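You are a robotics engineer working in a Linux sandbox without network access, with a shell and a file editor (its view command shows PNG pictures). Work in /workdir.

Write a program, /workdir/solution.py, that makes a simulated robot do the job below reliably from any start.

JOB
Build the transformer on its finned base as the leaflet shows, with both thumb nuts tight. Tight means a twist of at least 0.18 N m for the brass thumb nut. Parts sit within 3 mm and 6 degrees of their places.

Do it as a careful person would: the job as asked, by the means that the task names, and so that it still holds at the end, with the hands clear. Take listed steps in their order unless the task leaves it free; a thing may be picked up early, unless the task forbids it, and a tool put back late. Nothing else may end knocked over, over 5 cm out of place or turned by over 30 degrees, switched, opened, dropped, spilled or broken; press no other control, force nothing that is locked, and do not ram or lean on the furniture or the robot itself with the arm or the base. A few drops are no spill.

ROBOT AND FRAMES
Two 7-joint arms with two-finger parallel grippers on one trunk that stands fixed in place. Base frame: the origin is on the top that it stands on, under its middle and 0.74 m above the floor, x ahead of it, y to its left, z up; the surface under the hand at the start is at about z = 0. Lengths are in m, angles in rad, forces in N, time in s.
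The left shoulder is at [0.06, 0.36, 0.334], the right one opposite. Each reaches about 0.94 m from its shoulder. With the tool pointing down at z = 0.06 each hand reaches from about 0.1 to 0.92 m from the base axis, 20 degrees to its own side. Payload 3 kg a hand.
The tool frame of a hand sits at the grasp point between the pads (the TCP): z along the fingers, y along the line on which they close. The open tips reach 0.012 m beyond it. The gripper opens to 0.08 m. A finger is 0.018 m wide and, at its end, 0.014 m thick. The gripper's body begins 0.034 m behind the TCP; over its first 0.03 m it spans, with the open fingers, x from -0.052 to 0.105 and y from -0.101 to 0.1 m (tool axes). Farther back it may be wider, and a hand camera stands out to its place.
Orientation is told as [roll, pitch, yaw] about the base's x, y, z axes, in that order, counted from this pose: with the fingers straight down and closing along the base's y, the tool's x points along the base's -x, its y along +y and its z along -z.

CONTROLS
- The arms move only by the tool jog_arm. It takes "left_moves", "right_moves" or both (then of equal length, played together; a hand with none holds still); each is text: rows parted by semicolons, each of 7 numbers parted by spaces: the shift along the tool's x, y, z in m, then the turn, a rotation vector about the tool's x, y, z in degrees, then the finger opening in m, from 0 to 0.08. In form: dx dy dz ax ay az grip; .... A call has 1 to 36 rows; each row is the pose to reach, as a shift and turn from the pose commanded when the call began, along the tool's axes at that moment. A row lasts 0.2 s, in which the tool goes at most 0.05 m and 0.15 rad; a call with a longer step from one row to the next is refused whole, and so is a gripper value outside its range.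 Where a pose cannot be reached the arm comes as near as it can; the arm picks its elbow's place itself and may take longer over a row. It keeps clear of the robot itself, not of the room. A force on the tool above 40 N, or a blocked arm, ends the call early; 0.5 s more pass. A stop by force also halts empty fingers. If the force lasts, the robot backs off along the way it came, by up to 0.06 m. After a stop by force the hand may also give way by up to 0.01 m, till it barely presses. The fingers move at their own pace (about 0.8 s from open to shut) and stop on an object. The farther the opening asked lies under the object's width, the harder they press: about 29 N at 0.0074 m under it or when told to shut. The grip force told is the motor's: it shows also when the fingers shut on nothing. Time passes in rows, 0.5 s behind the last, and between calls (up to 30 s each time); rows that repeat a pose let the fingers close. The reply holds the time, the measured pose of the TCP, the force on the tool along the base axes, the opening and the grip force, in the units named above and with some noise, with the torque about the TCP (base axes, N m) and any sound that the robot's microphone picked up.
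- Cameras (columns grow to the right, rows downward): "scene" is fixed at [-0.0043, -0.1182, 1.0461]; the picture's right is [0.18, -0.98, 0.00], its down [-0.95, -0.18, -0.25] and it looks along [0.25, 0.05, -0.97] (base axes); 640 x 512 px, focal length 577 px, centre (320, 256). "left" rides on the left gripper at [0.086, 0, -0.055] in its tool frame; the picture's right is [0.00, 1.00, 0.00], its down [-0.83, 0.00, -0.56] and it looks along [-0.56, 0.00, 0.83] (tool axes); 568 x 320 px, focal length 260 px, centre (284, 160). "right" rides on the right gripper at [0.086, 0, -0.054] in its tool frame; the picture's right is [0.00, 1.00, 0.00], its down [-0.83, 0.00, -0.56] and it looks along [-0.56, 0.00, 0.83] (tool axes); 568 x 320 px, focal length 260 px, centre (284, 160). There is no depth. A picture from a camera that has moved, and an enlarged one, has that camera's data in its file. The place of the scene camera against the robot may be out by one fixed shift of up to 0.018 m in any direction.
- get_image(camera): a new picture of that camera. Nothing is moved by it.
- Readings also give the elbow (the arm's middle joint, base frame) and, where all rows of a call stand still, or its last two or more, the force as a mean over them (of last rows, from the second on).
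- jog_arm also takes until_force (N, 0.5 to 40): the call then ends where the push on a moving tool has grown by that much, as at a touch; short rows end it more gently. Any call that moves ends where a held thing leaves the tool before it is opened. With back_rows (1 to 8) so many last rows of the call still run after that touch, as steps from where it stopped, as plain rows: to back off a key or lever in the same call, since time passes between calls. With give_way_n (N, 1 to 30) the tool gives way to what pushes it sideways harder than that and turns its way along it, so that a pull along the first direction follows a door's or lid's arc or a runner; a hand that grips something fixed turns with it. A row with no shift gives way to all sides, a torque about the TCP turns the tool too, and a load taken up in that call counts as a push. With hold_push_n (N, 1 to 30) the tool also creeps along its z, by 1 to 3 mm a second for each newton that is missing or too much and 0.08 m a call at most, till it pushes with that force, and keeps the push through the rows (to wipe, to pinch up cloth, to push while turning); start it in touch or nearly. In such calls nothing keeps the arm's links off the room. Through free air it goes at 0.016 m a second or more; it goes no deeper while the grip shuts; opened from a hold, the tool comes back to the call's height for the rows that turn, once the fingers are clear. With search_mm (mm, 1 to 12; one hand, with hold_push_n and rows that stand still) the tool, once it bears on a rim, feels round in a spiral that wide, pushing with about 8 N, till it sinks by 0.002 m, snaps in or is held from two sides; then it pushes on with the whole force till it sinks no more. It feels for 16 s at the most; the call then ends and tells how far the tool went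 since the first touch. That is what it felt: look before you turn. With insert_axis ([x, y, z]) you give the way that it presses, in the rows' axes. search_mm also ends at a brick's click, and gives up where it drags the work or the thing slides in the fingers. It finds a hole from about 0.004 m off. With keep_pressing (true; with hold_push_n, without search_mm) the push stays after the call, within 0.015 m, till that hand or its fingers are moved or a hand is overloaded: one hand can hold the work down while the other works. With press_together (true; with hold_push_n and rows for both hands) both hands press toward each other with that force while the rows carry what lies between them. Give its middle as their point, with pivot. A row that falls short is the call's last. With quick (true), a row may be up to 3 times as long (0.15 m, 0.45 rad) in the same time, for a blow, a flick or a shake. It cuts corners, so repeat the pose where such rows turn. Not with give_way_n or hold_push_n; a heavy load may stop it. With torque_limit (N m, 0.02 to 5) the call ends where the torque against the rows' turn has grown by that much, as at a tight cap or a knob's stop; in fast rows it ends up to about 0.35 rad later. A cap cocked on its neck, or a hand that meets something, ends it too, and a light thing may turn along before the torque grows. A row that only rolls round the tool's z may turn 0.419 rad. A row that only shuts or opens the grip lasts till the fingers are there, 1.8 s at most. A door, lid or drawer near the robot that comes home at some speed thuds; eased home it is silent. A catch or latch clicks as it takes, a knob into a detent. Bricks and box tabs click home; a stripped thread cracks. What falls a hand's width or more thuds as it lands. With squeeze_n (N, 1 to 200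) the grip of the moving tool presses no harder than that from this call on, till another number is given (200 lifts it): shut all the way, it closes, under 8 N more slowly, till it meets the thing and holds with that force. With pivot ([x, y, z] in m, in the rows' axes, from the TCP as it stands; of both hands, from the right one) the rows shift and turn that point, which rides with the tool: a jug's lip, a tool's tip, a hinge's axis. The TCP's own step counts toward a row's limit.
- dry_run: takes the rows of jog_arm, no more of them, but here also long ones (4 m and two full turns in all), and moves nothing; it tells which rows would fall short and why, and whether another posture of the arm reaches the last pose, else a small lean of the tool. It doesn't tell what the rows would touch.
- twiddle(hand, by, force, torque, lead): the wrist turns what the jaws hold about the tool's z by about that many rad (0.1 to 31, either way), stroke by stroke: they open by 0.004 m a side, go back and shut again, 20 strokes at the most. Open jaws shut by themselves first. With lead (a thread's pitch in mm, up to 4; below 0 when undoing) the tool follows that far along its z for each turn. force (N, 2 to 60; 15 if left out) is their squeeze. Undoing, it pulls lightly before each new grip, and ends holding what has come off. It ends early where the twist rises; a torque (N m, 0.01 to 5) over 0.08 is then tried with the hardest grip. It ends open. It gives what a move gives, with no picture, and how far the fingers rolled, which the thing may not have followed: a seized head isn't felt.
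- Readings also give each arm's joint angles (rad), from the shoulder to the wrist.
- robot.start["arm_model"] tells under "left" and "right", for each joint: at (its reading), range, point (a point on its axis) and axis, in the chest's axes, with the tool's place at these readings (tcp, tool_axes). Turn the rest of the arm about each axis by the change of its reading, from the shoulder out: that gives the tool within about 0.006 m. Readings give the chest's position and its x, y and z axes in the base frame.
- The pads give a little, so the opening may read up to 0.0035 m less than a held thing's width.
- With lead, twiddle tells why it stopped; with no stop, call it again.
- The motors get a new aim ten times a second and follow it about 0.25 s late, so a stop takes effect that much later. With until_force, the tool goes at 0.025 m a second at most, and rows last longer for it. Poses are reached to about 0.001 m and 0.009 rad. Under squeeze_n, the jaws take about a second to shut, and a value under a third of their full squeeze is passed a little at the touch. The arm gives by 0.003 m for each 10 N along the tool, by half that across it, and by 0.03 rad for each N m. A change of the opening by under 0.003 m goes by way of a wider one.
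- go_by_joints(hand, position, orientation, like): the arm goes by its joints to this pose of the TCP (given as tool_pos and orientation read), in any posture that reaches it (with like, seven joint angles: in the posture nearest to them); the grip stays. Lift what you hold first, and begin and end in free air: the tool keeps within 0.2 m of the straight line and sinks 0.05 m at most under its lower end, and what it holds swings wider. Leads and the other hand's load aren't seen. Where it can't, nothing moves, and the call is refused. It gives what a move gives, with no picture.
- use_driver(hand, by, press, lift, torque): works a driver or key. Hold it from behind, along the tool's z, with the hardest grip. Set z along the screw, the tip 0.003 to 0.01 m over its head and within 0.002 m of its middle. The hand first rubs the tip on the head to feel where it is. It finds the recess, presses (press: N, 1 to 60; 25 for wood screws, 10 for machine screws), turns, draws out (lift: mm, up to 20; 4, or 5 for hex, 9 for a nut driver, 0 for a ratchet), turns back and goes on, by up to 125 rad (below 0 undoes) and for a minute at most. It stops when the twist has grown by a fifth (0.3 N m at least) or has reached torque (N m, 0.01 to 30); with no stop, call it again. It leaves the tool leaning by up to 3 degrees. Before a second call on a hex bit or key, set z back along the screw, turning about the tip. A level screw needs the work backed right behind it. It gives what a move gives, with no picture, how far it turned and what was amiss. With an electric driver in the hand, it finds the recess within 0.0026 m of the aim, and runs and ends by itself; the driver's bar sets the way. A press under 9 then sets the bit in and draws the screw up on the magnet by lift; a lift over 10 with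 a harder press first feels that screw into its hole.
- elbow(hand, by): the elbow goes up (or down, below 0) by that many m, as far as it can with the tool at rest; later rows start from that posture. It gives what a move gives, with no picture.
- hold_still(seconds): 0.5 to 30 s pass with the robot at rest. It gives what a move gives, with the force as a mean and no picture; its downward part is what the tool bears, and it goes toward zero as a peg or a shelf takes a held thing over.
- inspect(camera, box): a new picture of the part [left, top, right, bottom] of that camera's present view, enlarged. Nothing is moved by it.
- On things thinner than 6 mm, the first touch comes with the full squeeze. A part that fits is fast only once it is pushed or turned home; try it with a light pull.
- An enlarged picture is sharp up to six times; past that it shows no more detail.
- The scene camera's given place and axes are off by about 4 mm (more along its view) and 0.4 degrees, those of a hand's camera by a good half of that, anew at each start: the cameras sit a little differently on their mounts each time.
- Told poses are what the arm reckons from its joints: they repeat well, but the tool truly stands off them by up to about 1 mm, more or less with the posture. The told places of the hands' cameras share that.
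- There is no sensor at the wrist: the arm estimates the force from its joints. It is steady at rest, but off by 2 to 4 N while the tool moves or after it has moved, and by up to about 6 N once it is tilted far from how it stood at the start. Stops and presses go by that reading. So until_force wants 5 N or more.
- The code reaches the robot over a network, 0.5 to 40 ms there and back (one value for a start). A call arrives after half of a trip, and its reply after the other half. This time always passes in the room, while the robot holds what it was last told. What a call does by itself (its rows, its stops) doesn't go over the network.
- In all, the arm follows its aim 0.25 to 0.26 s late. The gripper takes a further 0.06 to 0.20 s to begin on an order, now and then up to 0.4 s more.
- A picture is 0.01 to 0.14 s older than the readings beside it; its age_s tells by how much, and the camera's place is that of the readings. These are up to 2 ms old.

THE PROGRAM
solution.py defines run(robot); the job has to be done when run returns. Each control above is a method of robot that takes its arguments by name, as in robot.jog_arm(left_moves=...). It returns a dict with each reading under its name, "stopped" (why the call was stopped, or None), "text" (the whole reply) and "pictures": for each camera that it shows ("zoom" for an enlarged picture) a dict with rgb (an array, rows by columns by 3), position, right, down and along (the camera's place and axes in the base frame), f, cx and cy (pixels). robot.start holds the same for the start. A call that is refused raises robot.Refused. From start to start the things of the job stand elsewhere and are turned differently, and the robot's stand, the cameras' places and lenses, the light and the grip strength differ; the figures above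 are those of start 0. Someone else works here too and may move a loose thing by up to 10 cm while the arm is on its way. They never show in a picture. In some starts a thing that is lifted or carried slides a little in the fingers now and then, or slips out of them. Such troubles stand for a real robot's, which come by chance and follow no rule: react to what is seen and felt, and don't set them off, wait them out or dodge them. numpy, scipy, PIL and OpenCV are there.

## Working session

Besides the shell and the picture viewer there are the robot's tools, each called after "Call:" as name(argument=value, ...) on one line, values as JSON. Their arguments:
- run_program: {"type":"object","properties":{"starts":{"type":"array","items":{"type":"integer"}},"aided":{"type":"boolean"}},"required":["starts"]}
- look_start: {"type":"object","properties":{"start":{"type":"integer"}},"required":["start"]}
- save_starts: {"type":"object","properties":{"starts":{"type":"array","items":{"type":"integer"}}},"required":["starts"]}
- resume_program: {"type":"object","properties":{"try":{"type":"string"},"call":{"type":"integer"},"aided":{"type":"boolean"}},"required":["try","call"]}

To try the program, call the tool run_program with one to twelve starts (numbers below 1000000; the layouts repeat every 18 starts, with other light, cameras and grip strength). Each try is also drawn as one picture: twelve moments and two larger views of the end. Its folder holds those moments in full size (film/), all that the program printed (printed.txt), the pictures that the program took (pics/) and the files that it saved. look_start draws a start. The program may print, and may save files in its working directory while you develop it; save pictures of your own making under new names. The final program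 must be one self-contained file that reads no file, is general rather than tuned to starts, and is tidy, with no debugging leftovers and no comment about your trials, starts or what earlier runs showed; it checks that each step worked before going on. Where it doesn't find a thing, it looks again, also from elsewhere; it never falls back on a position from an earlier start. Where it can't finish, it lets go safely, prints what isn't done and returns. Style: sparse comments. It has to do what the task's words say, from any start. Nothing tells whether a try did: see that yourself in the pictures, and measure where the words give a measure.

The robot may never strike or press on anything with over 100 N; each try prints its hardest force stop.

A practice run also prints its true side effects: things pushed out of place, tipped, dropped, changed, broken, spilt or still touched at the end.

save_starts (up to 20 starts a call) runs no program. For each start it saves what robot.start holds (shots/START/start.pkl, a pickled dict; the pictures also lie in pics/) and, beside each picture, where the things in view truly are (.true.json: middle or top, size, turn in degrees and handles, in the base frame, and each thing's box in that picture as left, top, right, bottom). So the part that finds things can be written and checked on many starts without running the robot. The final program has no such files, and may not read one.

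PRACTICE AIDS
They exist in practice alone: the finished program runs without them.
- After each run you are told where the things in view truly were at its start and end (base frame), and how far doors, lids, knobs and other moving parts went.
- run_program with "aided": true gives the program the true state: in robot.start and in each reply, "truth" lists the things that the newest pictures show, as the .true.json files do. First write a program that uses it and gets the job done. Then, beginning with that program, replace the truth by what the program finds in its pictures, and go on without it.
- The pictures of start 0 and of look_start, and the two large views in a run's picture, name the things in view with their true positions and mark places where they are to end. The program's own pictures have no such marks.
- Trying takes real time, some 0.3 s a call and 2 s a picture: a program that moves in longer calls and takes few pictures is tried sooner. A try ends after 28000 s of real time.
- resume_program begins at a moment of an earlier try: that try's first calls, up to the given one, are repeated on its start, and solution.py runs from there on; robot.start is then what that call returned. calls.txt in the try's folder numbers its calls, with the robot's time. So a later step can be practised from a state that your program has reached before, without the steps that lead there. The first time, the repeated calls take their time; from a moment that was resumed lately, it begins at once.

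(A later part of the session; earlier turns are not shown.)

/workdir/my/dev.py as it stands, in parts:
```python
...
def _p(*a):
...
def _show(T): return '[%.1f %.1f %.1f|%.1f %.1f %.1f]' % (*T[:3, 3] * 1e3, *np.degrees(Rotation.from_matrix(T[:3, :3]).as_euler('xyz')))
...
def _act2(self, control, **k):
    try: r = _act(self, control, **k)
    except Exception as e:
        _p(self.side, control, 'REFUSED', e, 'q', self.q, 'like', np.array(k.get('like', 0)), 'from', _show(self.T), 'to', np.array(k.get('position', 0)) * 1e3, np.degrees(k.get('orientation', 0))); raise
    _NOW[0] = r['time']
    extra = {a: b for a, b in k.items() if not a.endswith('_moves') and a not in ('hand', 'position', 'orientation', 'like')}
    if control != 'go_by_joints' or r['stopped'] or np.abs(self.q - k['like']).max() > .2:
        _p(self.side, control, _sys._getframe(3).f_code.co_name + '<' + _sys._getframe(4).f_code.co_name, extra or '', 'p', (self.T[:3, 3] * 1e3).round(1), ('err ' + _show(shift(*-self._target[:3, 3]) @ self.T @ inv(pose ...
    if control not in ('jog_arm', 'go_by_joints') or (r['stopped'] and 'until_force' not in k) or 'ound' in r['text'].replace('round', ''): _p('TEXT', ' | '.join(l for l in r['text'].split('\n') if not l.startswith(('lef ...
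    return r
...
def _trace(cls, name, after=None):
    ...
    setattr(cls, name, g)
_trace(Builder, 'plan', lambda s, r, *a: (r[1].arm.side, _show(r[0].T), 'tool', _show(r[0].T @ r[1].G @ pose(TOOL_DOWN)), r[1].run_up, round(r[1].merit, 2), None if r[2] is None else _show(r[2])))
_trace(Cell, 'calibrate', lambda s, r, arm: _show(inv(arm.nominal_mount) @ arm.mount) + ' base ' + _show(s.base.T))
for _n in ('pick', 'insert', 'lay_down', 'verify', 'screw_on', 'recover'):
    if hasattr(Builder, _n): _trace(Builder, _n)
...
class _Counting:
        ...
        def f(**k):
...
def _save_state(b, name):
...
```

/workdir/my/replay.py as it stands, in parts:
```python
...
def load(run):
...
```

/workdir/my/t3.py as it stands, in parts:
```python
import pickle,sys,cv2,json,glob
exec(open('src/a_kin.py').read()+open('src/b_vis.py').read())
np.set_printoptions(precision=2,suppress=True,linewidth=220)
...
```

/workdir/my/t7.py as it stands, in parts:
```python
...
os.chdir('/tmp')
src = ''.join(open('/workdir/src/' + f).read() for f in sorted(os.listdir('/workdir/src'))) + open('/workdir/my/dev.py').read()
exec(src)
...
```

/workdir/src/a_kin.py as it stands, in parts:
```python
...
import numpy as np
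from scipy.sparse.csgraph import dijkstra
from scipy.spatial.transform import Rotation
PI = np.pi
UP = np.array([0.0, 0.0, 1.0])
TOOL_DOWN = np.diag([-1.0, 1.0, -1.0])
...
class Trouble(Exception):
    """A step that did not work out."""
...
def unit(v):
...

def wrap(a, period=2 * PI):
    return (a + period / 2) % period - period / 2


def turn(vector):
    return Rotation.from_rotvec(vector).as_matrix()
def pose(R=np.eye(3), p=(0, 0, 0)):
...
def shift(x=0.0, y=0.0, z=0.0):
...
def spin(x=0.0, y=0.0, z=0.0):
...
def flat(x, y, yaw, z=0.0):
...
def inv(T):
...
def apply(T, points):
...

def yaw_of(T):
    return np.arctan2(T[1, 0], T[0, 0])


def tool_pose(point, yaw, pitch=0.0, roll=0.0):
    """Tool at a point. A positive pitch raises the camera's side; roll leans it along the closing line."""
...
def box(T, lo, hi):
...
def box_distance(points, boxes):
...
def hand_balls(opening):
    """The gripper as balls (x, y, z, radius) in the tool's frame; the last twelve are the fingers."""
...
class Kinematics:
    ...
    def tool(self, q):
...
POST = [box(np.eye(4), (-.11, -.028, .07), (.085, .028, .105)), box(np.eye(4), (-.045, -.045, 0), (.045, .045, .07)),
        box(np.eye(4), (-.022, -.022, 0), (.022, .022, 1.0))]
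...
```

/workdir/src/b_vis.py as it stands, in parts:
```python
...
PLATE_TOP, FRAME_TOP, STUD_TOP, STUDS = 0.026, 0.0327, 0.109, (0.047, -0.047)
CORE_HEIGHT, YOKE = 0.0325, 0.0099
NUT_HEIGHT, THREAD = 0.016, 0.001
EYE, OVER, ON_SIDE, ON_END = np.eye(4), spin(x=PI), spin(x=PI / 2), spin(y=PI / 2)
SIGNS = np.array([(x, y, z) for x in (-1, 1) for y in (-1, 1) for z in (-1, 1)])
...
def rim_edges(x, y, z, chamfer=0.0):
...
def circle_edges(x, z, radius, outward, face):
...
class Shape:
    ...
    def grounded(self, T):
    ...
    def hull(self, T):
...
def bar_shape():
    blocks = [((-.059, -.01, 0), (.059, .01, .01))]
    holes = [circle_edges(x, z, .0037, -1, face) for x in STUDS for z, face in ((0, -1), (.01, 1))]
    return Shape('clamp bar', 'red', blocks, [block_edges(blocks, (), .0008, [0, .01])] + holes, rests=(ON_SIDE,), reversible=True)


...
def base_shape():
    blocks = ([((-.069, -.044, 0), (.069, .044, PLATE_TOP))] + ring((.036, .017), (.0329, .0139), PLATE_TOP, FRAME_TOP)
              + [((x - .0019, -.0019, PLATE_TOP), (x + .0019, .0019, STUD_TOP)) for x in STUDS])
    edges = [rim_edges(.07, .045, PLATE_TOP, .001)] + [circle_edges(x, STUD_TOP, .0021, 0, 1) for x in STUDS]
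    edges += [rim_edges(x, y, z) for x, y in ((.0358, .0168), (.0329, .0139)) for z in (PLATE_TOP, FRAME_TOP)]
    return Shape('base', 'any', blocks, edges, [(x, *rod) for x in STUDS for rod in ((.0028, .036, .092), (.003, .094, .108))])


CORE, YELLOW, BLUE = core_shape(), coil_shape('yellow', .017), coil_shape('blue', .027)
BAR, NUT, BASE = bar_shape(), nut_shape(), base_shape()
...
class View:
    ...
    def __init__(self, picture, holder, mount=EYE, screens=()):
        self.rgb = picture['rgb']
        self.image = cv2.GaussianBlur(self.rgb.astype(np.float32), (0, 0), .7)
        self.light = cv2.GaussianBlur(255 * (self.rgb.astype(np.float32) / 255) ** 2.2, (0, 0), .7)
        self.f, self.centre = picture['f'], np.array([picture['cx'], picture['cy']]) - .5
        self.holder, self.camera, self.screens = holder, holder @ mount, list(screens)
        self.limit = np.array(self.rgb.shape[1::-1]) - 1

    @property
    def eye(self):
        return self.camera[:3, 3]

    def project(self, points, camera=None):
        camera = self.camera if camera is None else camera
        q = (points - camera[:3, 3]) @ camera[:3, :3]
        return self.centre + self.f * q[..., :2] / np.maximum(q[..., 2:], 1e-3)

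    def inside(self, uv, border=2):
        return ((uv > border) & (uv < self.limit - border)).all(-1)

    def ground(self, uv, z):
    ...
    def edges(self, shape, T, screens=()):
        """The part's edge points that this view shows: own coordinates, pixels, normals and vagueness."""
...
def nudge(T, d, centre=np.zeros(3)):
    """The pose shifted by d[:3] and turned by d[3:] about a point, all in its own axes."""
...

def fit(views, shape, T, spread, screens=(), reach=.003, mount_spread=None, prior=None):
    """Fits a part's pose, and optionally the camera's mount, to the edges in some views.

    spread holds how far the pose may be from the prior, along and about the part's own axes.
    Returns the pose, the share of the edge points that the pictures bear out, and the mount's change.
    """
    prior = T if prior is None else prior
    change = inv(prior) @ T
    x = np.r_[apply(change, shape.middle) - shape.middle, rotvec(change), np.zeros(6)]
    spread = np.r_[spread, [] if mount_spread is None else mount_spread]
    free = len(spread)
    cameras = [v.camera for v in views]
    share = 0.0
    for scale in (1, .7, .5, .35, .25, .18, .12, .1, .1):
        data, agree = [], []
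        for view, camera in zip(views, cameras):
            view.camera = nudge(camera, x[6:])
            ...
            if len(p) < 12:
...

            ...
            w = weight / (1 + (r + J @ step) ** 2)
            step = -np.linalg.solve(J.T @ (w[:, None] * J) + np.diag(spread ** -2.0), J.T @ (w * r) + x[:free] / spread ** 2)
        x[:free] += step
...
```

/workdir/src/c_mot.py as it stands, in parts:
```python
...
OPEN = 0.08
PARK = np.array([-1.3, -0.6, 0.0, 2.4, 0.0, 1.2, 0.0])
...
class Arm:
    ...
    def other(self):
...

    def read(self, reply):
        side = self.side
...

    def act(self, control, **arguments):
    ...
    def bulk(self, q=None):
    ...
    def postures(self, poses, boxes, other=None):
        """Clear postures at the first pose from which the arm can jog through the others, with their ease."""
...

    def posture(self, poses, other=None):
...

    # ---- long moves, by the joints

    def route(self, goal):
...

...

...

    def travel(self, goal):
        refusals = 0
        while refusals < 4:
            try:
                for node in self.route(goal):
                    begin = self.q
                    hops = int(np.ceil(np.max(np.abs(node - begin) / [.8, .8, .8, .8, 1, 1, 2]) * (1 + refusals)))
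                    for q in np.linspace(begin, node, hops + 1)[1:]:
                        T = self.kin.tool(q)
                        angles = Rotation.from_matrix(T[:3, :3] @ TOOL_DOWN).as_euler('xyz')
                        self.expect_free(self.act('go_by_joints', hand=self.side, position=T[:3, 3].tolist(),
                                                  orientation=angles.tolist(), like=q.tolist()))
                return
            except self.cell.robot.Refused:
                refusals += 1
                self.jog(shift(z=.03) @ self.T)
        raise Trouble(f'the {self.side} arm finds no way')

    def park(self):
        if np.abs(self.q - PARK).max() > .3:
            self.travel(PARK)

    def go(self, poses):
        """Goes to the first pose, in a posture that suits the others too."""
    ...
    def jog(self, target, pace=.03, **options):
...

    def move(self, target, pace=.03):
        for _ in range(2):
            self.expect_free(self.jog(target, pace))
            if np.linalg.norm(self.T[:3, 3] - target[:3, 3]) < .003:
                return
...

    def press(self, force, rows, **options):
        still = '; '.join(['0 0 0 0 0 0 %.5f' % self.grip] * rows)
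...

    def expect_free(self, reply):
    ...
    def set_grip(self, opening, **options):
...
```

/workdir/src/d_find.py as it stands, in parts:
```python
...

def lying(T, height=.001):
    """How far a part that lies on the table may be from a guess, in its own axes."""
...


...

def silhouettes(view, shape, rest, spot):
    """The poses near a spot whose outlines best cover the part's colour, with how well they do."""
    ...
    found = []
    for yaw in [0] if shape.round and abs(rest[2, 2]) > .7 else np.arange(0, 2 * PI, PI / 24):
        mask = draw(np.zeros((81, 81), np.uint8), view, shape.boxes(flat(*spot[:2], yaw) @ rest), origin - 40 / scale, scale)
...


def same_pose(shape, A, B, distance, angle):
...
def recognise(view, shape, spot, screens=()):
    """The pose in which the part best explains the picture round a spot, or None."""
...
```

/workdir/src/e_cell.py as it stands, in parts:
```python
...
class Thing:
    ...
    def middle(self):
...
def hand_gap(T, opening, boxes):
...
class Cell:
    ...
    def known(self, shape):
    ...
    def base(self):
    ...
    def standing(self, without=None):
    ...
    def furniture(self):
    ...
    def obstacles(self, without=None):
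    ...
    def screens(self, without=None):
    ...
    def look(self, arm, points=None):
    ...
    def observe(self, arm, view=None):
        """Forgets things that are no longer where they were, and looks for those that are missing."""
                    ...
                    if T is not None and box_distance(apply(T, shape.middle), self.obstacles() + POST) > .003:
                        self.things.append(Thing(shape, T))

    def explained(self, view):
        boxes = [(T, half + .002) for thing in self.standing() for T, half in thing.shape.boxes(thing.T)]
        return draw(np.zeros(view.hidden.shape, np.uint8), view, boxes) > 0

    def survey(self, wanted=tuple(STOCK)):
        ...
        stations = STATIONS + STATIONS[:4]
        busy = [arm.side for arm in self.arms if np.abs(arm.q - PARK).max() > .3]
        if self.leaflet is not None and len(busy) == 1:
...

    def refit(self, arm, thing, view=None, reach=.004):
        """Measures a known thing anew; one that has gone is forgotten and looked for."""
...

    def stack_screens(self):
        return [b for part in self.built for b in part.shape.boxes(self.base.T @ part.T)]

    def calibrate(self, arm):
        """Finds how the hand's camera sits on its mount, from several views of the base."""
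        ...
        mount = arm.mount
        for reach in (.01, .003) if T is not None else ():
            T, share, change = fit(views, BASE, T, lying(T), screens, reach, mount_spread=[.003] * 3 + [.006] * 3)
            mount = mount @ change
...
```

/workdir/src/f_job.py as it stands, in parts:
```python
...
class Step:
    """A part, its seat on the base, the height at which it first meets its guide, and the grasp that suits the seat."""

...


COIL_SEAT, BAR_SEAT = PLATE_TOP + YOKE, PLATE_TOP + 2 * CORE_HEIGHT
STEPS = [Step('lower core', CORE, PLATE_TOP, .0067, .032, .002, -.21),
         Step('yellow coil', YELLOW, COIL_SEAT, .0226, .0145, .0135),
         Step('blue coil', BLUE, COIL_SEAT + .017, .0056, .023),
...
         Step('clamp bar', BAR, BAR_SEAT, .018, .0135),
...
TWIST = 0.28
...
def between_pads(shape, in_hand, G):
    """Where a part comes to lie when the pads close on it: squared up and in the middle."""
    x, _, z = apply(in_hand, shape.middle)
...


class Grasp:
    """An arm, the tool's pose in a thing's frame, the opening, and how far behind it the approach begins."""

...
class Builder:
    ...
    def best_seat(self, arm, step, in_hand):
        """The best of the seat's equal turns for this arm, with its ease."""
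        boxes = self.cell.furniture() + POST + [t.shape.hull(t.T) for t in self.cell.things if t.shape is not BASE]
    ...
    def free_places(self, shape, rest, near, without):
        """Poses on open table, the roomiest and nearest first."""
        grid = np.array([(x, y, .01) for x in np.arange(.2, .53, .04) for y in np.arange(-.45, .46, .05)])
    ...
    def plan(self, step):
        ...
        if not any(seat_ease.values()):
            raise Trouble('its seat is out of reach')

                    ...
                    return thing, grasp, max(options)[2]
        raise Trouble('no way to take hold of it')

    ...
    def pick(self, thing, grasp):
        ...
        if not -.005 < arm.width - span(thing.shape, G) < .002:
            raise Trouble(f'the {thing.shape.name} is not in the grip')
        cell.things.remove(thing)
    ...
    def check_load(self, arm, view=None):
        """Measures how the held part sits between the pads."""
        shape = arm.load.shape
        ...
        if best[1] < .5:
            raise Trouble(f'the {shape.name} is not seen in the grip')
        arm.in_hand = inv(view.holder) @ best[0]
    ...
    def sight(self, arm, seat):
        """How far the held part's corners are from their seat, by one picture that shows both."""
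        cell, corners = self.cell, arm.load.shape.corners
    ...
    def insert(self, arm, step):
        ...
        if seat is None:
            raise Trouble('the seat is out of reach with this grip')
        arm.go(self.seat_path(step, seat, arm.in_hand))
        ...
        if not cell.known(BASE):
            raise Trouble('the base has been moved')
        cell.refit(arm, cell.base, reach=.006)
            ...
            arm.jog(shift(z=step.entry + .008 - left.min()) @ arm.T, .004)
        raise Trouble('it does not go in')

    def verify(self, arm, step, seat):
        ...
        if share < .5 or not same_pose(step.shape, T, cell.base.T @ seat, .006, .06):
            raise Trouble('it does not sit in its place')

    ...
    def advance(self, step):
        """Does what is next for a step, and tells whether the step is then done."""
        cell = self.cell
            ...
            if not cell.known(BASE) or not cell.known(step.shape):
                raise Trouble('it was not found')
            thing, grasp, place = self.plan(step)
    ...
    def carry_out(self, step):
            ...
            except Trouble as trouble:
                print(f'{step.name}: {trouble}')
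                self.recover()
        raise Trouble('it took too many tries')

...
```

```bash
cd /workdir && cp -r src src_old1 && python3 - <<'EOF'
def sub(f, a, b):
    s=open(f).read(); assert a in s, (f, a); open(f,'w').write(s.replace(a,b,1))
def between(f, a, b, new):
    s=open(f).read(); i=s.index(a); j=s.index(b, i) if b else len(s); open(f,'w').write(s[:i]+new+s[j:])
V='src/b_vis.py'
sub(V, """    edges = [rim_edges(.07, .045, PLATE_TOP, .001)] + [circle_edges(x, STUD_TOP, .0021, 0, 1) for x in STUDS]
    edges += [rim_edges(x, y, z) for x, y in ((.0358, .0168), (.0329, .0139)) for z in (PLATE_TOP, FRAME_TOP)]
""", """    edges = [rim_edges(.07, .0448, PLATE_TOP, .0014), rim_edges(.036, .017, PLATE_TOP), rim_edges(.036, .017, FRAME_TOP),
             rim_edges(.0329, .0139, PLATE_TOP)] + [circle_edges(x, STUD_TOP, .0021, 0, 1) for x in STUDS]
""")
between(V, "def fit(views", "    cameras = [v.camera", '''def play(shifts, turns, axes=EYE):
    """The stiffness of a pose that is known to so much along and about some axes, for a part that has the given pose in them."""
    return block_diag(*(axes[:3, :3].T * np.broadcast_to(s, 3) ** -2.0 @ axes[:3, :3] for s in (shifts, turns)))


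def fit(views, shape, T, stiffness, screens=(), reach=.003):
    """Fits a part's pose to the edges in some views; twelve rows of stiffness free the camera's mount too.

    Returns the pose, the share of the edge points that the pictures bear out, and the mount's change.
    """
    prior, x, free = T, np.zeros(12), len(stiffness)
''')
sub(V, "J.T @ (w[:, None] * J) + np.diag(spread ** -2.0), J.T @ (w * r) + x[:free] / spread ** 2)", "J.T @ (w[:, None] * J) + stiffness, J.T @ (w * r) + stiffness @ x[:free])")
sub('src/a_kin.py', "from scipy.sparse.csgraph", "from scipy.linalg import block_diag\nfrom scipy.sparse.csgraph")
sub('src/a_kin.py', "def yaw_of(T):\n    return np.arctan2(T[1, 0], T[0, 0])\n\n\n", "def righting(v):\n    \"\"\"The rotation vector that sets a direction upright.\"\"\"\n    return unit(np.cross(v, UP)) * np.arccos(np.clip(v[2], -1, 1))\n\n\n")
sub('src/a_kin.py', "def wrap(a, period=2 * PI):\n    return (a + period / 2) % period - period / 2\n\n\n", "")
F='src/d_find.py'
between(F, "def lying(T", "def silhouettes", '''def is_level(T):
    return np.abs(T[2, :3]).max() > .997


def lying(T):
    """How far a part that lies at rest may be from a guess."""
    return play((.01, .01, .001), (.003, .003, .15), T) if is_level(T) else play((.01, .01, .004), .15, T)


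def level(shape, T):
    """The pose set quite level, if it nearly is."""
    axis = T[:3, np.argmax(np.abs(T[2, :3]))]
    return nudge(T, np.r_[0, 0, 0, righting(axis * np.sign(axis[2])) @ T[:3, :3]], shape.middle) if is_level(T) else T


''')
sub(F, "shape.round and abs(rest[2, 2]) > .7", "shape.round and abs(rest[2, 2]) > .99")
M='src/c_mot.py'
between(M, "    def travel(self, goal):", "    def park(self):", '''    def travel(self, goal):
        for node in self.route(goal):
            hops = int(np.ceil(np.max(np.abs(node - self.q) / [.8, .8, .8, .8, 1, 1, 2])))
            for q in np.linspace(self.q, node, hops + 1)[1:]:
                self.hop(q)

    def hop(self, q):
        T = self.kin.tool(q)
        angles = Rotation.from_matrix(T[:3, :3] @ TOOL_DOWN).as_euler('xyz')
        try:
            self.expect_free(self.act('go_by_joints', hand=self.side, position=T[:3, 3].tolist(),
                                      orientation=angles.tolist(), like=q.tolist()))
        except self.cell.robot.Refused:
            for between in np.linspace(self.q, q, 4)[1:]:
                self.move(self.kin.tool(between), .045, .02)

''')
sub(M, """    def move(self, target, pace=.03):""", """    def move(self, target, pace=.03, tolerance=.003):""")
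sub(M, "target[:3, 3]) < .003:", "target[:3, 3]) < tolerance:")
sub(M, "    def press(self, force", '''    def roll(self, angle):
        count = int(abs(angle) / .4) + 1
        rows = ['0 0 0 0 0 %.3f %.5f' % (np.degrees(angle) * k / count, self.grip) for k in range(1, count + 1)]
        self.expect_free(self.act('jog_arm', **{self.side + '_moves': '; '.join(rows)}))

    def press(self, force''')
sub(M, "    # ---- long moves, by the joints\n", '''    def roll_room(self, q, boxes, other):
        """How far back and ahead the open hand can roll from a posture."""
        room = []
        for way in (-1, 1):
            angles = way * np.arange(.1, 5.8, .1)
            rolled = q + angles[:, None] * np.eye(7)[6] * self.kin.mirror
            gaps = self.gaps(rolled, boxes, hand_balls(.04), other)
            free = (gaps[:, 0] > .012) & (gaps[:, 2] > 0) & (rolled[:, 6] > self.kin.low[6] + .2) & (rolled[:, 6] < self.kin.high[6] - .2)
            room.append(way * .1 * np.argmin(free))
        return room

    # ---- long moves, by the joints
''')
E='src/e_cell.py'
sub(E, "T, share, change = fit(views, BASE, T, lying(T), screens, reach, mount_spread=[.003] * 3 + [.006] * 3)", "T, share, change = fit(views, BASE, T, block_diag(lying(T), play(.003, .006)), screens, reach)")
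sub(E, "for reach in (.01, .003) if", "for reach in (.01, .003, .003) if")
sub(E, "self.things.append(Thing(shape, T))", "self.things.append(Thing(shape, shape.grounded(level(shape, T))))")
sub(E, "    def stack_screens(self):", '''    def identify(self, arm, thing):
        """Makes sure from close by that a thing lies the way that it was thought to."""
        view = self.look(arm, thing.middle + SIGNS * (.015 + thing.shape.size.max() / 2))
        view.hidden |= self.explained(view, thing)
        T = recognise(view, thing.shape, thing.middle, self.screens(thing))
        if T is not None and not same_pose(thing.shape, T, thing.T, .01, .15):
            thing.T = thing.shape.grounded(level(thing.shape, T))
            return False
        self.refit(arm, thing, view, .008)
        return True

    def stack_screens(self):''')
sub(E, "    def explained(self, view):\n        boxes = [(T, half + .002) for thing in self.standing() for", "    def explained(self, view, without=None):\n        boxes = [(T, half + .002) for thing in self.standing(without) for")
EOF
git mv 2>/dev/null; cat > src/f_plan.py <<'EOF'


# ---------------------------------------------------------------- planning

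class Step:
    """A part, its seat on the base, the height at which it first meets its guide, and the grasp that suits the seat."""

    def __init__(self, name, shape, bottom, entry, height, offset=0.0, pitch=0.0, x=0.0, rest=0):
        self.name, self.shape, self.entry = name, shape, entry
        self.seat = shift(x, 0, bottom) @ shape.rests[rest]
        self.seats = [self.seat @ S for S in shape.symmetries if S[2, 2] > 0]
        self.grasp = inv(self.seat) @ tool_pose((x - offset, 0, bottom + height), 0, pitch)
        self.high = STUD_TOP + .03 - bottom


COIL_SEAT, BAR_SEAT = PLATE_TOP + YOKE, PLATE_TOP + 2 * CORE_HEIGHT
STEPS = [Step('lower core', CORE, PLATE_TOP, .0067, .032, .002, -.21),
         Step('yellow coil', YELLOW, COIL_SEAT, .0226, .0145, .0135),
         Step('blue coil', BLUE, COIL_SEAT + .017, .0056, .023),
         Step('upper core', CORE, PLATE_TOP + CORE_HEIGHT, .0214, .034, rest=1),
         Step('clamp bar', BAR, BAR_SEAT, .018, .0135),
         Step('first nut', NUT, BAR_SEAT + .01, .008, .015, x=STUDS[0]),
         Step('second nut', NUT, BAR_SEAT + .01, .008, .015, x=STUDS[1])]
STROKE = 2.6


def span(shape, G):
    return np.abs(G[:3, 1]) @ shape.size if not (shape.round and abs(G[2, 1]) < .5) else shape.size[0]


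def back(T, distance):
    return T @ shift(z=-distance)


def headroom(T, opening):
    """How far the hand is above the table; its body has to keep farther off than the fingertips."""
    balls = hand_balls(opening)
    return (apply(T, balls[:, :3])[:, 2] - balls[:, 3] - .003 * (balls[:, 2] < -.03)).min()


def side_grasps(thing, pitches):
    """Poses of the tool, in the thing's frame, that have the pads flat on two opposite faces, each with its awkwardness."""
    shape, R = thing.shape, thing.T[:3, :3]
    if not shape.round:
        lines = list(R.T)
    elif abs(R[2, 2]) > .99:
        lines = [R @ [np.cos(a), np.sin(a), 0] for a in np.arange(6) * PI / 6]
    else:
        lines = [R[:, 2], unit(np.cross(R[:, 2], UP))]
    for y in [s * line for line in lines for s in (1, -1) if abs(line[2]) < .45]:
        z = unit(y[2] * y - UP)
        centre = pose(np.c_[np.cross(y, z), y, z], thing.middle)
        width = span(shape, inv(thing.T) @ centre)
        length, _, top = np.abs(apply(inv(centre) @ thing.T, shape.points)).max(0)
        offsets = [0, -.005, .005] + ([] if length < .018 else [.011 - length, length - .011])
        for offset in offsets if width < .067 else []:
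            for pitch in pitches:
                T = centre @ shift(offset, 0, .01 - top) @ spin(y=pitch)
                rise = max(0, .0015 - headroom(T, width + .012))
                if rise < .0145:
                    yield inv(thing.T) @ shift(z=rise) @ T, abs(offset) * 12 + abs(pitch) * .3 + rise * 25


def turns(step, thing):
    """Rotations that set the thing the way up that the step needs or, from upside down, halfway there."""
    ups = np.unique(np.round([(thing.T @ S)[:3, :3] @ step.seat[2, :3] for S in step.shape.symmetries], 5), axis=0)
    highest = ups[:, 2].max()
    if highest < -.8:
        ups = [s * axis for axis in thing.T[:3, :2].T for s in (1, -1)]
    return [righting(up) for up in ups if up[2] > highest - .3]


def release_pose(thing, G, rotation):
    """The pose over the origin in which to let go of a thing so that it settles turned by the rotation, with its cost."""
    shape, angle = thing.shape, np.linalg.norm(rotation)
    start = shift(*-thing.middle) @ thing.T
    extent = np.abs(apply(pose(turn(rotation)) @ start, shape.points) @ np.c_[np.cross(unit(rotation), UP), UP]).max(0)
    options = []
    for lean in np.arange(0, min(.72 * np.arctan2(*extent), angle) + .01, .05):
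        T = shape.grounded(pose(turn(unit(rotation) * (angle - lean))) @ start)
        drop = max(0, .001 - headroom(T @ G, span(shape, G) + .014))
        options.append((lean + 35 * drop + 10 * extent[1], lean, shift(z=drop) @ T))
    cost, _, T = min(options)
    return T, cost


class Grasp:
    """An arm, the tool's pose in a thing's frame, the opening, and how far behind it the approach begins."""

    def __init__(self, arm, thing, G, opening, run_up, merit):
        self.arm, self.thing, self.G, self.opening, self.run_up, self.merit = arm, thing, G, opening, run_up, merit


class Planner:
    def __init__(self, cell):
        self.cell = cell

    def try_grasp(self, arm, thing, G, boxes):
        T, shape = thing.T @ G, thing.shape
        if headroom(T, span(shape, G) + .012) < .0005:
            return None
        for spare in (.024, .012):
            opening = min(OPEN, span(shape, G) + spare)
            gap = min(hand_gap(back(T, d), opening, boxes + POST) for d in (0, .015, .03, .05))
            if gap > .003:
                break
        else:
            return None
        points = apply(thing.T, np.vstack([shape.points, shape.edges[::5, :3]]))
        swept = points + .006 * UP - np.arange(.01, .07, .01)[:, None, None] * T[:3, 2]
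        if box_distance(swept, boxes + POST).min() < min(.002, box_distance(points, boxes + POST).min() - .001):
            return None
        for run_up in (.14, .1, .06):
            if hand_gap(back(T, run_up), OPEN, boxes + POST) > .008:
                ease = arm.postures([back(T, run_up), back(T, run_up / 2), T], boxes)[1]
                if len(ease):
                    return Grasp(arm, thing, G, opening, run_up, ease.max() + min(gap, .015) * 40 + run_up * 3 + spare * 10)
        return None

    def seat_path(self, step, seat, in_hand):
        T = self.cell.base.T @ seat @ inv(in_hand)
        path = [shift(z=step.high) @ T, shift(z=step.high / 2) @ T, T]
        return path + [T @ spin(z=a) for a in (.5, 1.0)] if step.shape.round else path

    def best_seat(self, arm, step, in_hand):
        """The best of the seat's equal turns for this arm, with its ease."""
        boxes = self.cell.furniture() + POST + [t.shape.hull(t.T) for t in self.cell.things if t.shape is not BASE]
        best = (None, 0)
        for seat in step.seats:
            path = self.seat_path(step, seat, in_hand)
            gap = min(hand_gap(T, .06, boxes) for T in path)
            ease = arm.postures(path, boxes)[1] if gap > .004 else []
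            if len(ease) and ease.max() * min(gap / .02, 1) > best[1]:
                best = (seat, ease.max() * min(gap / .02, 1))
        return best

    def direct_grasps(self, step, thing, boxes, seat_ease):
        for S in step.shape.symmetries:
            G = S @ step.grasp
            if (thing.T @ S)[2, :3] @ step.seat[2, :3] > .65 and abs((thing.T @ G)[2, 1]) < .25:
                for arm, ease in seat_ease.items():
                    grasp = self.try_grasp(arm, thing, G, boxes) if ease else None
                    if grasp:
                        grasp.merit += ease + .25 * arm.busy
                        yield grasp

    def free_places(self, thing, rest):
        """Poses on open table, the roomiest and nearest first."""
        grid = np.array([(x, y, .01) for x in np.arange(.2, .53, .04) for y in np.arange(-.45, .46, .05)])
        feet = [box(shift(*arm.kin.shoulder[:2]), (-.1, -.1, 0), (.1, .1, .3)) for arm in self.cell.arms]
        room = box_distance(grid, self.cell.obstacles(thing) + POST + feet) - np.linalg.norm(thing.shape.size) / 2
        merit = np.minimum(room, .07) * 6 - np.linalg.norm(grid - thing.middle, axis=1) * .4 - np.linalg.norm(grid - [.34, 0, 0], axis=1) * .5
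        return [flat(*grid[i, :2], yaw) @ rest for i in np.argsort(-merit)[:14] if room[i] > .015
                for yaw in np.arange(8) * PI / 4]

    def transfers(self, step, thing, rotations):
        """Grasps with which the thing can be laid down turned, each with the pose in which to let go; the best first."""
        boxes = self.cell.obstacles(thing)
        options = []
        for G, awkward in side_grasps(thing, (0, -.25, -.45, -.6, .3, .55, .75, .9, 1.05)):
            release, cost = min((release_pose(thing, G, r) for r in rotations), key=lambda o: o[1])
            if cost < 2.4:
                options.append((awkward + cost, G, release))
        found = []
        for cost, G, release in sorted(options, key=lambda o: o[0]):
            for grasp in filter(None, (self.try_grasp(arm, thing, G, boxes) for arm in self.cell.arms)):
                grasp.merit += .15 * grasp.arm.busy - 1.5 * cost
                found.append((grasp, release))
            if len(found) > 12:
                break
        return sorted(found, key=lambda f: -f[0].merit)

    def best_place(self, step, grasp, release, seat_ease):
        thing, options = grasp.thing, []
        boxes = self.cell.obstacles(thing)
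        for T in self.free_places(thing, release):
            there = self.try_grasp(grasp.arm, Thing(thing.shape, T), grasp.G, boxes)
            if there:
                settled = Thing(thing.shape, settle(thing.shape, T))
                ready = not np.any(np.round(turns(step, settled), 1))
                onward = max((g.merit for g in self.direct_grasps(step, settled, boxes, seat_ease)), default=0) if ready else 1
                if onward:
                    there.merit += onward
                    options.append(there)
            if len(options) > 4:
                break
        return max(options, key=lambda g: g.merit, default=None)

    def plan(self, step):
        """A grasp, and either None (the part can go straight to its seat) or the grasp as it is where the part is laid first."""
        cell = self.cell
        seat_ease = {arm: self.best_seat(arm, step, inv(step.grasp))[1] for arm in cell.arms}
        if not any(seat_ease.values()):
            raise Trouble('its seat is out of reach')
        things = sorted(cell.known(step.shape), key=lambda thing: np.linalg.norm(turns(step, thing)[0]) + len(turns(step, thing)) // 4)
        direct = [grasp for thing in things for grasp in self.direct_grasps(step, thing, cell.obstacles(thing), seat_ease)]
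        if direct:
            return max(direct, key=lambda grasp: grasp.merit), None
        for thing in things:
            for rotations in (turns(step, thing), [np.zeros(3)]):
                for grasp, release in self.transfers(step, thing, rotations)[:6]:
                    place = self.best_place(step, grasp, release, seat_ease)
                    if place:
                        return grasp, place
        raise Trouble('no way to take hold of it')
EOF
rm src/f_job.py; cat > src/g_job.py <<'EOF'


# ---------------------------------------------------------------- the job

TWIST, LOOSE_GAP = 0.28, 0.0006


def between_pads(shape, in_hand, G):
    """Where a part comes to lie when the pads close on it: squared up and in the middle."""
    x, _, z = apply(in_hand, shape.middle)
    T = inv(G)
    return shift(*([x, 0, z] - apply(T, shape.middle))) @ T


class Builder:
    def __init__(self, robot):
        self.cell = Cell(robot)
        self.planner = Planner(self.cell)

    # ---- taking and laying down

    def pick(self, grasp):
        """Takes the thing up, unless it turns out to lie otherwise than planned."""
        cell, arm, thing, G = self.cell, grasp.arm, grasp.thing, grasp.G
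        arm.go([back(thing.T @ G, d) for d in (grasp.run_up, grasp.run_up / 2, 0)])
        arm.grip = grasp.opening
        cell.observe(arm)
        if thing not in cell.things or not cell.identify(arm, thing):
            return False
        if hand_gap(thing.T @ G, grasp.opening, cell.obstacles(thing)) < 0:
            return False
        arm.move(back(thing.T @ G, .035))
        cell.refit(arm, thing)
        arm.move(back(thing.T @ G, .018), .01)
        arm.expect_free(arm.jog(thing.T @ G, .004, until_force=8))
        self.grab(arm, thing, G)
        cell.things.remove(thing)
        arm.move(shift(z=.006) @ back(arm.T, grasp.run_up - .006), .02, .02)
        self.check_load(arm)
        return True

    def grab(self, arm, thing, G):
        in_hand = inv(arm.T) @ thing.T
        arm.set_grip(0)
        if not -.005 < arm.width - span(thing.shape, G) < .002:
            raise Trouble(f'the {thing.shape.name} is not in the grip')
        arm.load, arm.in_hand = thing, between_pads(thing.shape, in_hand, G)

    def check_load(self, arm, view=None):
        """Measures how the held part sits between the pads."""
        shape = arm.load.shape
        if view is None:
            view = self.cell.look(arm, apply(arm.T @ arm.in_hand, shape.corners + SIGNS * .006))
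        best = (None, 0)
        for slide, swing in ((0, 0), (.004, 0), (0, .15), (0, -.15), (.008, 0), (.004, .3), (.004, -.3)):
            guess = view.holder @ shift(z=slide) @ spin(y=swing) @ arm.in_hand
            stiffness = play(.002, (.05, .05, .001)) if shape.round else play(.002, (.008, .09, .008), arm.in_hand)
            T, share, _ = fit([view], shape, guess, stiffness, [(B, half + .001) for B, half in self.cell.screens()])
            if share > best[1]:
                best = (T, share)
            if best[1] > .7:
                break
        if best[1] < .5 or arm.width < .004:
            raise Trouble(f'the {shape.name} is not seen in the grip')
        arm.in_hand = inv(view.holder) @ best[0]

    def let_go(self, arm):
        arm.load = None
        arm.set_grip(arm.width + .014)

    def lay_down(self, place):
        cell, arm, thing = self.cell, place.arm, place.arm.load
        T = place.thing.T @ place.G
        arm.go([shift(z=.012) @ back(T, d) for d in (place.run_up, place.run_up / 2)] + [T])
        self.check_load(arm)
        T = shift(z=.012) @ place.thing.T @ inv(arm.in_hand)
        arm.move(shift(z=max(0, .008 - headroom(T, arm.width))) @ T)
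        depth = min(apply(arm.T @ arm.in_hand, thing.shape.points)[:, 2].min() + .002, headroom(arm.T, arm.width + .014))
        arm.jog(shift(z=-depth) @ arm.T, .002, until_force=6)
        thing.T = settle(thing.shape, arm.T @ arm.in_hand)
        self.let_go(arm)
        cell.things.append(thing)
        arm.jog(shift(z=.01) @ back(arm.T, place.run_up), .02)
        cell.identify(arm, thing)

    # ---- seating

    def sight(self, arm, seat):
        """How far the held part's corners are from their seat, by one picture that shows both."""
        cell, corners = self.cell, arm.load.shape.corners
        view = cell.look(arm, np.vstack([apply(cell.base.T, BASE.corners * [1, 1, 0] + PLATE_TOP * UP),
                                         apply(arm.T @ arm.in_hand, corners)]))
        cell.refit(arm, cell.base, view)
        self.check_load(arm, view)
        return apply(view.holder @ arm.in_hand, corners) - apply(cell.base.T @ seat, corners)

    def line_up(self, arm, seat, height):
        for attempt in range(4):
            arm.move(shift(z=height + .0025 * (3 - attempt)) @ self.cell.base.T @ seat @ inv(arm.in_hand), .015)
            if np.abs(self.sight(arm, seat)[:, :2]).max() < .0009:
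                break

    def insert(self, arm, step):
        cell = self.cell
        seat = self.planner.best_seat(arm, step, arm.in_hand)[0]
        if seat is None:
            raise Trouble('the seat is out of reach with this grip')
        arm.go(self.planner.seat_path(step, seat, arm.in_hand))
        cell.observe(arm)
        if not cell.known(BASE):
            raise Trouble('the base has been moved')
        cell.refit(arm, cell.base, reach=.006)
        self.check_load(arm)
        for attempt in range(3):
            self.line_up(arm, seat, step.entry + .003)
            arm.jog(shift(z=step.entry - .006) @ cell.base.T @ seat @ inv(arm.in_hand), .002, until_force=6)
            arm.press(12, 4 + int(step.entry / .003), give_way_n=2)
            left = self.sight(arm, seat)[:, 2]
            _p('LEFT', left * 1e3)
            if left.max() < (step.entry - .0007 if step.shape is NUT else min(.002 + .002 * attempt, step.entry - .003)):
                return seat
            arm.jog(shift(z=step.entry + .008 - left.min()) @ arm.T, .004)
        raise Trouble('it does not go in')

    def locate(self, arm, part, shifts=.003, turns=.05):
        """Where a part truly sits on the base, or None if it is not seen near its seat."""
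        cell = self.cell
        view = cell.look(arm, cell.base.corners)
        cell.refit(arm, cell.base, view)
        T, share, _ = fit([view], part.shape, cell.base.T @ part.T, play(shifts, turns), cell.screens(part))
        return inv(cell.base.T) @ T if share > .55 else None

    def verify(self, arm, step, seat):
        part = Thing(step.shape, seat)
        self.cell.built.append(part)
        arm.move(shift(z=.05) @ arm.T, .02, .008)
        T = self.locate(arm, part)
        arm.jog(shift(z=max(0, STUD_TOP + .05 - arm.T[2, 3])) @ arm.T)
        _p('VERIFY', None if T is None else _show(inv(seat) @ T))
        if T is None or not same_pose(step.shape, T, seat, .004, .06):
            self.cell.built.remove(part)
            raise Trouble('it does not sit in its place')

    # ---- the nuts

    def screw(self, arm, step, nut, tight):
        """Turns a nut that stands between the fingers: till it is tight, or else till it is just above the bar."""
        cell, turned = self.cell, 0.0
        boxes = cell.furniture()
        for _ in range(45):
            behind, ahead = arm.roll_room(arm.q, boxes, arm.other.bulk())
            stroke = min(STROKE, ahead if arm.load else ahead - behind)
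            if not arm.load:
                if stroke > ahead:
                    arm.roll(ahead - stroke)
                T = self.locate(arm, nut, (.0006, .0006, .002), (.01, .01, .001))
                if T is None:
                    raise Trouble('the nut is not on its stud')
                nut.T = shift(z=T[2, 3] - step.seat[2, 3]) @ step.seat
                _p('NUT', _show(inv(step.seat) @ T), behind, ahead, turned)
                if not tight:
                    stroke = min(stroke, (nut.T[2, 3] - step.seat[2, 3] - LOOSE_GAP) / THREAD * 2 * PI)
                    if stroke < 1.2:
                        return turned
                upright = pose(turn(righting(-arm.T[:3, 2])) @ arm.T[:3, :3], apply(cell.base.T @ T, step.grasp[:3, 3]))
                if np.abs(upright - arm.T)[:3, 3].max() > .0005:
                    arm.move(upright)
            arm.load = None
            reply = arm.act('twiddle', hand=arm.side, by=max(stroke, .1), force=15, torque=TWIST, lead=THREAD * 1000)
            arm.grip = NUT.size[0] + .014
            _p('REPLY', {k: v for k, v in reply.items() if not k.startswith(('left_', 'right_', 'chest', 'text', 'truth', 'pictures'))}, reply[arm.side + '_wrist_torque'])
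            turned += reply['fingers rolled']
            if reply['stopped'] or reply['fingers rolled'] < stroke - .3:
                return turned
        raise Trouble('the nut does not go down')

    def return_to(self, step, nut):
        """Brings an open hand round a nut that is on its stud."""
        cell = self.cell
        in_hand = inv(step.grasp)
        options = {arm: self.planner.best_seat(arm, step, in_hand) for arm in cell.arms if arm.calibrated}
        arm = max(options, key=lambda arm: options[arm][1] * (1 + arm.busy))
        seat = options[arm][0]
        arm.go(self.planner.seat_path(step, seat, in_hand))
        arm.grip = NUT.size[0] + .02
        T = self.locate(arm, nut, (.001, .001, .003), (.01, .01, .001))
        if T is None:
            raise Trouble('the nut is not on its stud')
        target = cell.base.T @ pose(seat[:3, :3], T[:3, 3]) @ step.grasp
        arm.move(shift(z=.02) @ target)
        arm.expect_free(arm.jog(target, .004, until_force=8))
        return arm

    def withdraw(self, arm):
        arm.jog(shift(z=.05) @ arm.T, .02)

    # ---- the order of things

    def advance(self, step):
        """Does what is next for a step, and tells whether the step is then done."""
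        cell = self.cell
        arm = next((arm for arm in cell.arms if arm.load), None)
        if arm is None:
            cell.survey((BASE, step.shape))
            if not cell.known(BASE) or not cell.known(step.shape):
                raise Trouble('it was not found')
            grasp, place = self.planner.plan(step)
            arm = grasp.arm
            if not arm.calibrated:
                cell.calibrate(arm)
                return False
            if not self.pick(grasp):
                return False
            if place is not None:
                self.lay_down(place)
                return False
        seat = self.insert(arm, step)
        if step.shape is NUT:
            nut = Thing(NUT, shift(z=.0055) @ step.seat)
            cell.built.append(nut)
            self.screw(arm, step, nut, step is STEPS[-1])
            self.withdraw(arm)
            return True
        self.let_go(arm)
        self.verify(arm, step, seat)
        return True

    def tighten(self):
        for k in range(5):
            step, nut = STEPS[-2 + k % 2], self.cell.built[-2 + k % 2]
            arm = self.return_to(step, nut)
            turned = self.screw(arm, step, nut, True)
            self.withdraw(arm)
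            if turned < .5:
                return

    def recover(self):
        for arm in self.cell.arms:
            if arm.load and arm.width < .004:
                arm.load = None
            if arm.busy:
                if not arm.load:
                    arm.set_grip(max(arm.width + .012, .04))
                way = UP if arm.load else -arm.T[:3, 2]
                if arm.T[2, 3] < .15:
                    arm.jog(shift(*way * (.16 - arm.T[2, 3])) @ arm.T, .02)
                self.cell.observe(arm)

    def carry_out(self, step):
        for _ in range(12):
            try:
                if self.advance(step):
                    return
            except Trouble as trouble:
                print(f'{step.name}: {trouble}')
                self.recover()
        raise Trouble('it took too many tries')

    def start(self):
        arms = self.cell.arms
        arms[0].act('jog_arm', **{arm.side + '_moves': arm.rows(shift(z=.1) @ arm.T, .03) for arm in arms})
        self.cell.survey()
EOF
python3 - <<'EOF'
def sub(f, a, b):
    s=open(f).read(); assert a in s, (f, a); open(f,'w').write(s.replace(a,b,1))
sub('src/d_find.py', "def silhouettes", '''def settle(shape, T):
    """How a part comes to lie on the table when it is let go at a slant."""
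    axis = T[:3, np.argmax(np.abs(T[2, :3]))]
    return shape.grounded(nudge(T, np.r_[0, 0, 0, righting(axis * np.sign(axis[2])) @ T[:3, :3]], shape.middle))


def silhouettes''')
sub('src/c_mot.py', "    def read(self, reply):", "    @property\n    def busy(self):\n        return np.abs(self.q - PARK).max() > .3\n\n    def read(self, reply):")
sub('src/c_mot.py', "        if np.abs(self.q - PARK).max() > .3:\n            self.travel(PARK)", "        if self.busy:\n            self.travel(PARK)")
sub('src/e_cell.py', "if np.abs(arm.q - PARK).max() > .3]", "if arm.busy]")
sub('my/dev.py', "_trace(Builder, 'plan', lambda s, r, *a: (r[1].arm.side, _show(r[0].T), 'tool', _show(r[0].T @ r[1].G @ pose(TOOL_DOWN)), r[1].run_up, round(r[1].merit, 2), None if r[2] is None else _show(r[2])))",
 "_trace(Planner, 'plan', lambda s, r, *a: (r[0].arm.side, _show(r[0].thing.T), 'tool', _show(r[0].thing.T @ r[0].G @ pose(TOOL_DOWN)), r[0].run_up, float(round(r[0].merit, 2)), None if r[1] is None else (_show(r[1].thing.T), 'tool', _show(r[1].thing.T @ r[1].G @ pose(TOOL_DOWN)))))")
sub('my/dev.py', "('pick', 'insert', 'lay_down', 'verify', 'screw_on', 'recover')", "('pick', 'insert', 'lay_down', 'verify', 'screw', 'recover', 'return_to')")
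sub('my/dev.py', "if control not in ('jog_arm', 'go_by_joints') or", "if control not in ('jog_arm', 'go_by_joints', 'twiddle') or")
EOF
cat > my/p1.py <<'EOF'

def run(robot):
    b = Builder(_Counting(robot)); b.start()
    try:
        for k, step in enumerate(STEPS):
            _save_state(b, 'state%d' % k)
            b.carry_out(step)
        _save_state(b, 'state7')
        b.tighten()
    except Trouble as e:
        print('trouble', step.name, e); return
    for a in b.cell.arms: a.park()
EOF
cat > my/t5.py <<'EOF'
import pickle,sys,json,time,os
exec(''.join(open('src/'+f).read() for f in sorted(os.listdir('src'))))
np.set_printoptions(precision=3,suppress=True,linewidth=220)
def show(T): return '[%.0f %.0f %.0f|%.0f %.0f %.0f]' % (*T[:3, 3] * 1e3, *np.degrees(Rotation.from_matrix(T[:3, :3]).as_euler('xyz')))
def setup(i):
    class R: start=pickle.load(open(f'shots/{i}/start.pkl','rb'))
    b=Builder(R); c=b.cell
    for t in json.load(open(f'shots/{i}/pics/000_scene.true.json'))['things']:
        T=flat(*t['centre'][:2],np.radians(t['yaw']))
        if t['name']=='leaflet': c.leaflet=T@spin(z=PI/2)@shift(-.0965); continue
        sh={'transformer base':BASE,'ferrite core':CORE,'clamp bar':BAR,'brass thumb nut':NUT}.get(t['name']) or (YELLOW if t['size'][2]<.02 else BLUE)
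        c.things.append(Thing(sh,T@sh.rests[1 if t['tilt'] else 0]))
    for a in c.arms: a.q=PARK
    return b
def chain(b,step):
    s=''
    for _ in range(4):
        g,pl=b.planner.plan(step)
        s+=g.arm.side[0]+'%.1f'%g.merit
        if pl is None: return g.thing,s
        s+='(%s -> %s %s)'%(show(g.thing.T@g.G@pose(TOOL_DOWN)),show(pl.thing.T),show(pl.thing.T@g.G@pose(TOOL_DOWN))); g.thing.T=settle(step.shape,pl.thing.T)
    raise Trouble('loop '+s)
def one(i):
    b=setup(i); c=b.cell; out=[]; t=time.time()
    for step in STEPS:
        try:
            if not c.known(step.shape): out.append('-'); continue
            th,s=chain(b,step)
            c.things.remove(th); c.built.append(Thing(step.shape,step.seat)); out.append(s)
        except Trouble as e: out.append('FAIL(%s)'%e)
    return ' '.join(map(str,(i,*out,'%.0fs'%(time.time()-t))))
if __name__=='__main__':
    from multiprocessing import Pool
    with Pool(2) as p:
        for o in p.imap(one,[int(a) for a in sys.argv[1:]] or sorted(set(range(18))-{1,2,5,17})): print(o,flush=True)
EOF
cat > my/t12.py <<'EOF'
exec(open('my/t5.py').read().split("if __name__")[0])
for step in STEPS[:6]:
    for k,rest in enumerate(step.shape.rests):
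        b=setup(12); c=b.cell; th=c.known(step.shape)[0]
        for o in c.known(step.shape)[1:]: c.things.remove(o)
        th.T=flat(*th.middle[:2],.7)@rest; t=time.time()
        try: print(step.name,k,chain(b,step)[1],'%.0fs'%(time.time()-t),flush=True)
        except Trouble as e: print(step.name,k,'FAIL',e)
EOF
export OMP_NUM_THREADS=1 OPENBLAS_NUM_THREADS=1; timeout 500 python3 my/t12.py
```

```text
lower core 0 l3.3 0s
lower core 1 r1.6([252 -48 23|-0 -26 -50] -> [210 -62 20|-101 0 40] [204 -55 18|0 53 -50])l1.0([200 -50 17|-0 -14 -50] -> [204 -54 5|-20 0 40] [202 -53 21|-0 56 -50])l3.3 2s
lower core 2 l1.2([252 -48 17|0 -14 130] -> [204 -54 5|20 -0 -140] [202 -53 21|-0 56 -50])l3.3 1s
lower core 3 l1.5([252 -48 55|0 -14 -140] -> [203 -103 8|0 14 130] [214 -117 29|-0 61 -50])l3.3 1s
yellow coil 0 r3.3 0s
yellow coil 1 l1.1([299 179 42|0 -14 130] -> [360 203 9|20 -0 -5] [361 215 23|-0 56 85])r3.3 2s
yellow coil 2 l1.6([299 179 33|0 -34 -140] -> [321 201 3|0 9 -140] [329 207 14|-0 47 40])r3.3 1s
blue coil 0 r1.9([244 315 17|0 -14 130] -> [200 100 0|0 0 40] [200 100 17|0 -14 130])r3.3 3s
blue coil 1 r1.6([244 315 42|0 -26 130] -> [358 299 4|9 -0 130] [348 290 20|-0 56 -140])r3.3 2s
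blue coil 2 l1.5([244 315 33|0 60 40] -> [321 350 1|0 3 -140] [329 357 15|0 -27 -140])l2.8 3s
upper core 0 r1.6([252 -48 22|-0 -26 -50] -> [190 -38 13|79 0 40] [204 -55 18|0 53 -50])l1.0([200 -50 17|-0 -14 -50] -> [196 -46 35|160 0 40] [202 -53 21|-0 56 -50])l3.3 2s
upper core 1 l3.3 0s
upper core 2 r1.5([249 -44 17|-0 -26 -50] -> [199 -49 34|174 0 40] [202 -52 23|-0 58 -50])l3.3 1s
upper core 3 l1.3([252 -48 55|-0 -34 40] -> [199 -49 34|-180 3 130] [215 -67 19|-0 53 -50])l3.3 1s
clamp bar 0 l3.3 0s
clamp bar 1 FAIL loop l-0.7([303 -262 14|0 0 -140] -> [317 -352 45|134 0 130] [322 -348 44|-44 -0 -50])l-0.7([320 -350 14|0 0 -50] -> [317 -352 45|134 0 130] [322 -348 44|-44 -0 -50])l-0.7([320 -350 13|0 0 -50] -> [317 -352 45|134 0 130] [322 -348 44|-44 -0 -50])l-0.7([320 -350 13|0 0 -50] -> [317 -352 45|134 0 130] [322 -348 44|-44 -0 -50])
first nut 0 r2.4 1s
first nut 1 r1.2([505 -198 14|-0 -26 40] -> [479 -258 15|180 81 -95] [480 -255 20|-0 56 -95])l1.0([480 -250 16|0 0 -95] -> [477 -296 5|0 40 -50] [479 -298 14|-0 50 130])l3.3 6s
first nut 2 r-0.1([512 -199 16|0 -26 130] -> [480 -252 1|14 -0 175] [480 -252 15|-0 50 -95])l3.3 4s
first nut 3 r0.3([512 -199 14|0 -26 130] -> [480 -250 0|0 0 40] [481 -251 14|0 17 130])l3.3 4s
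```

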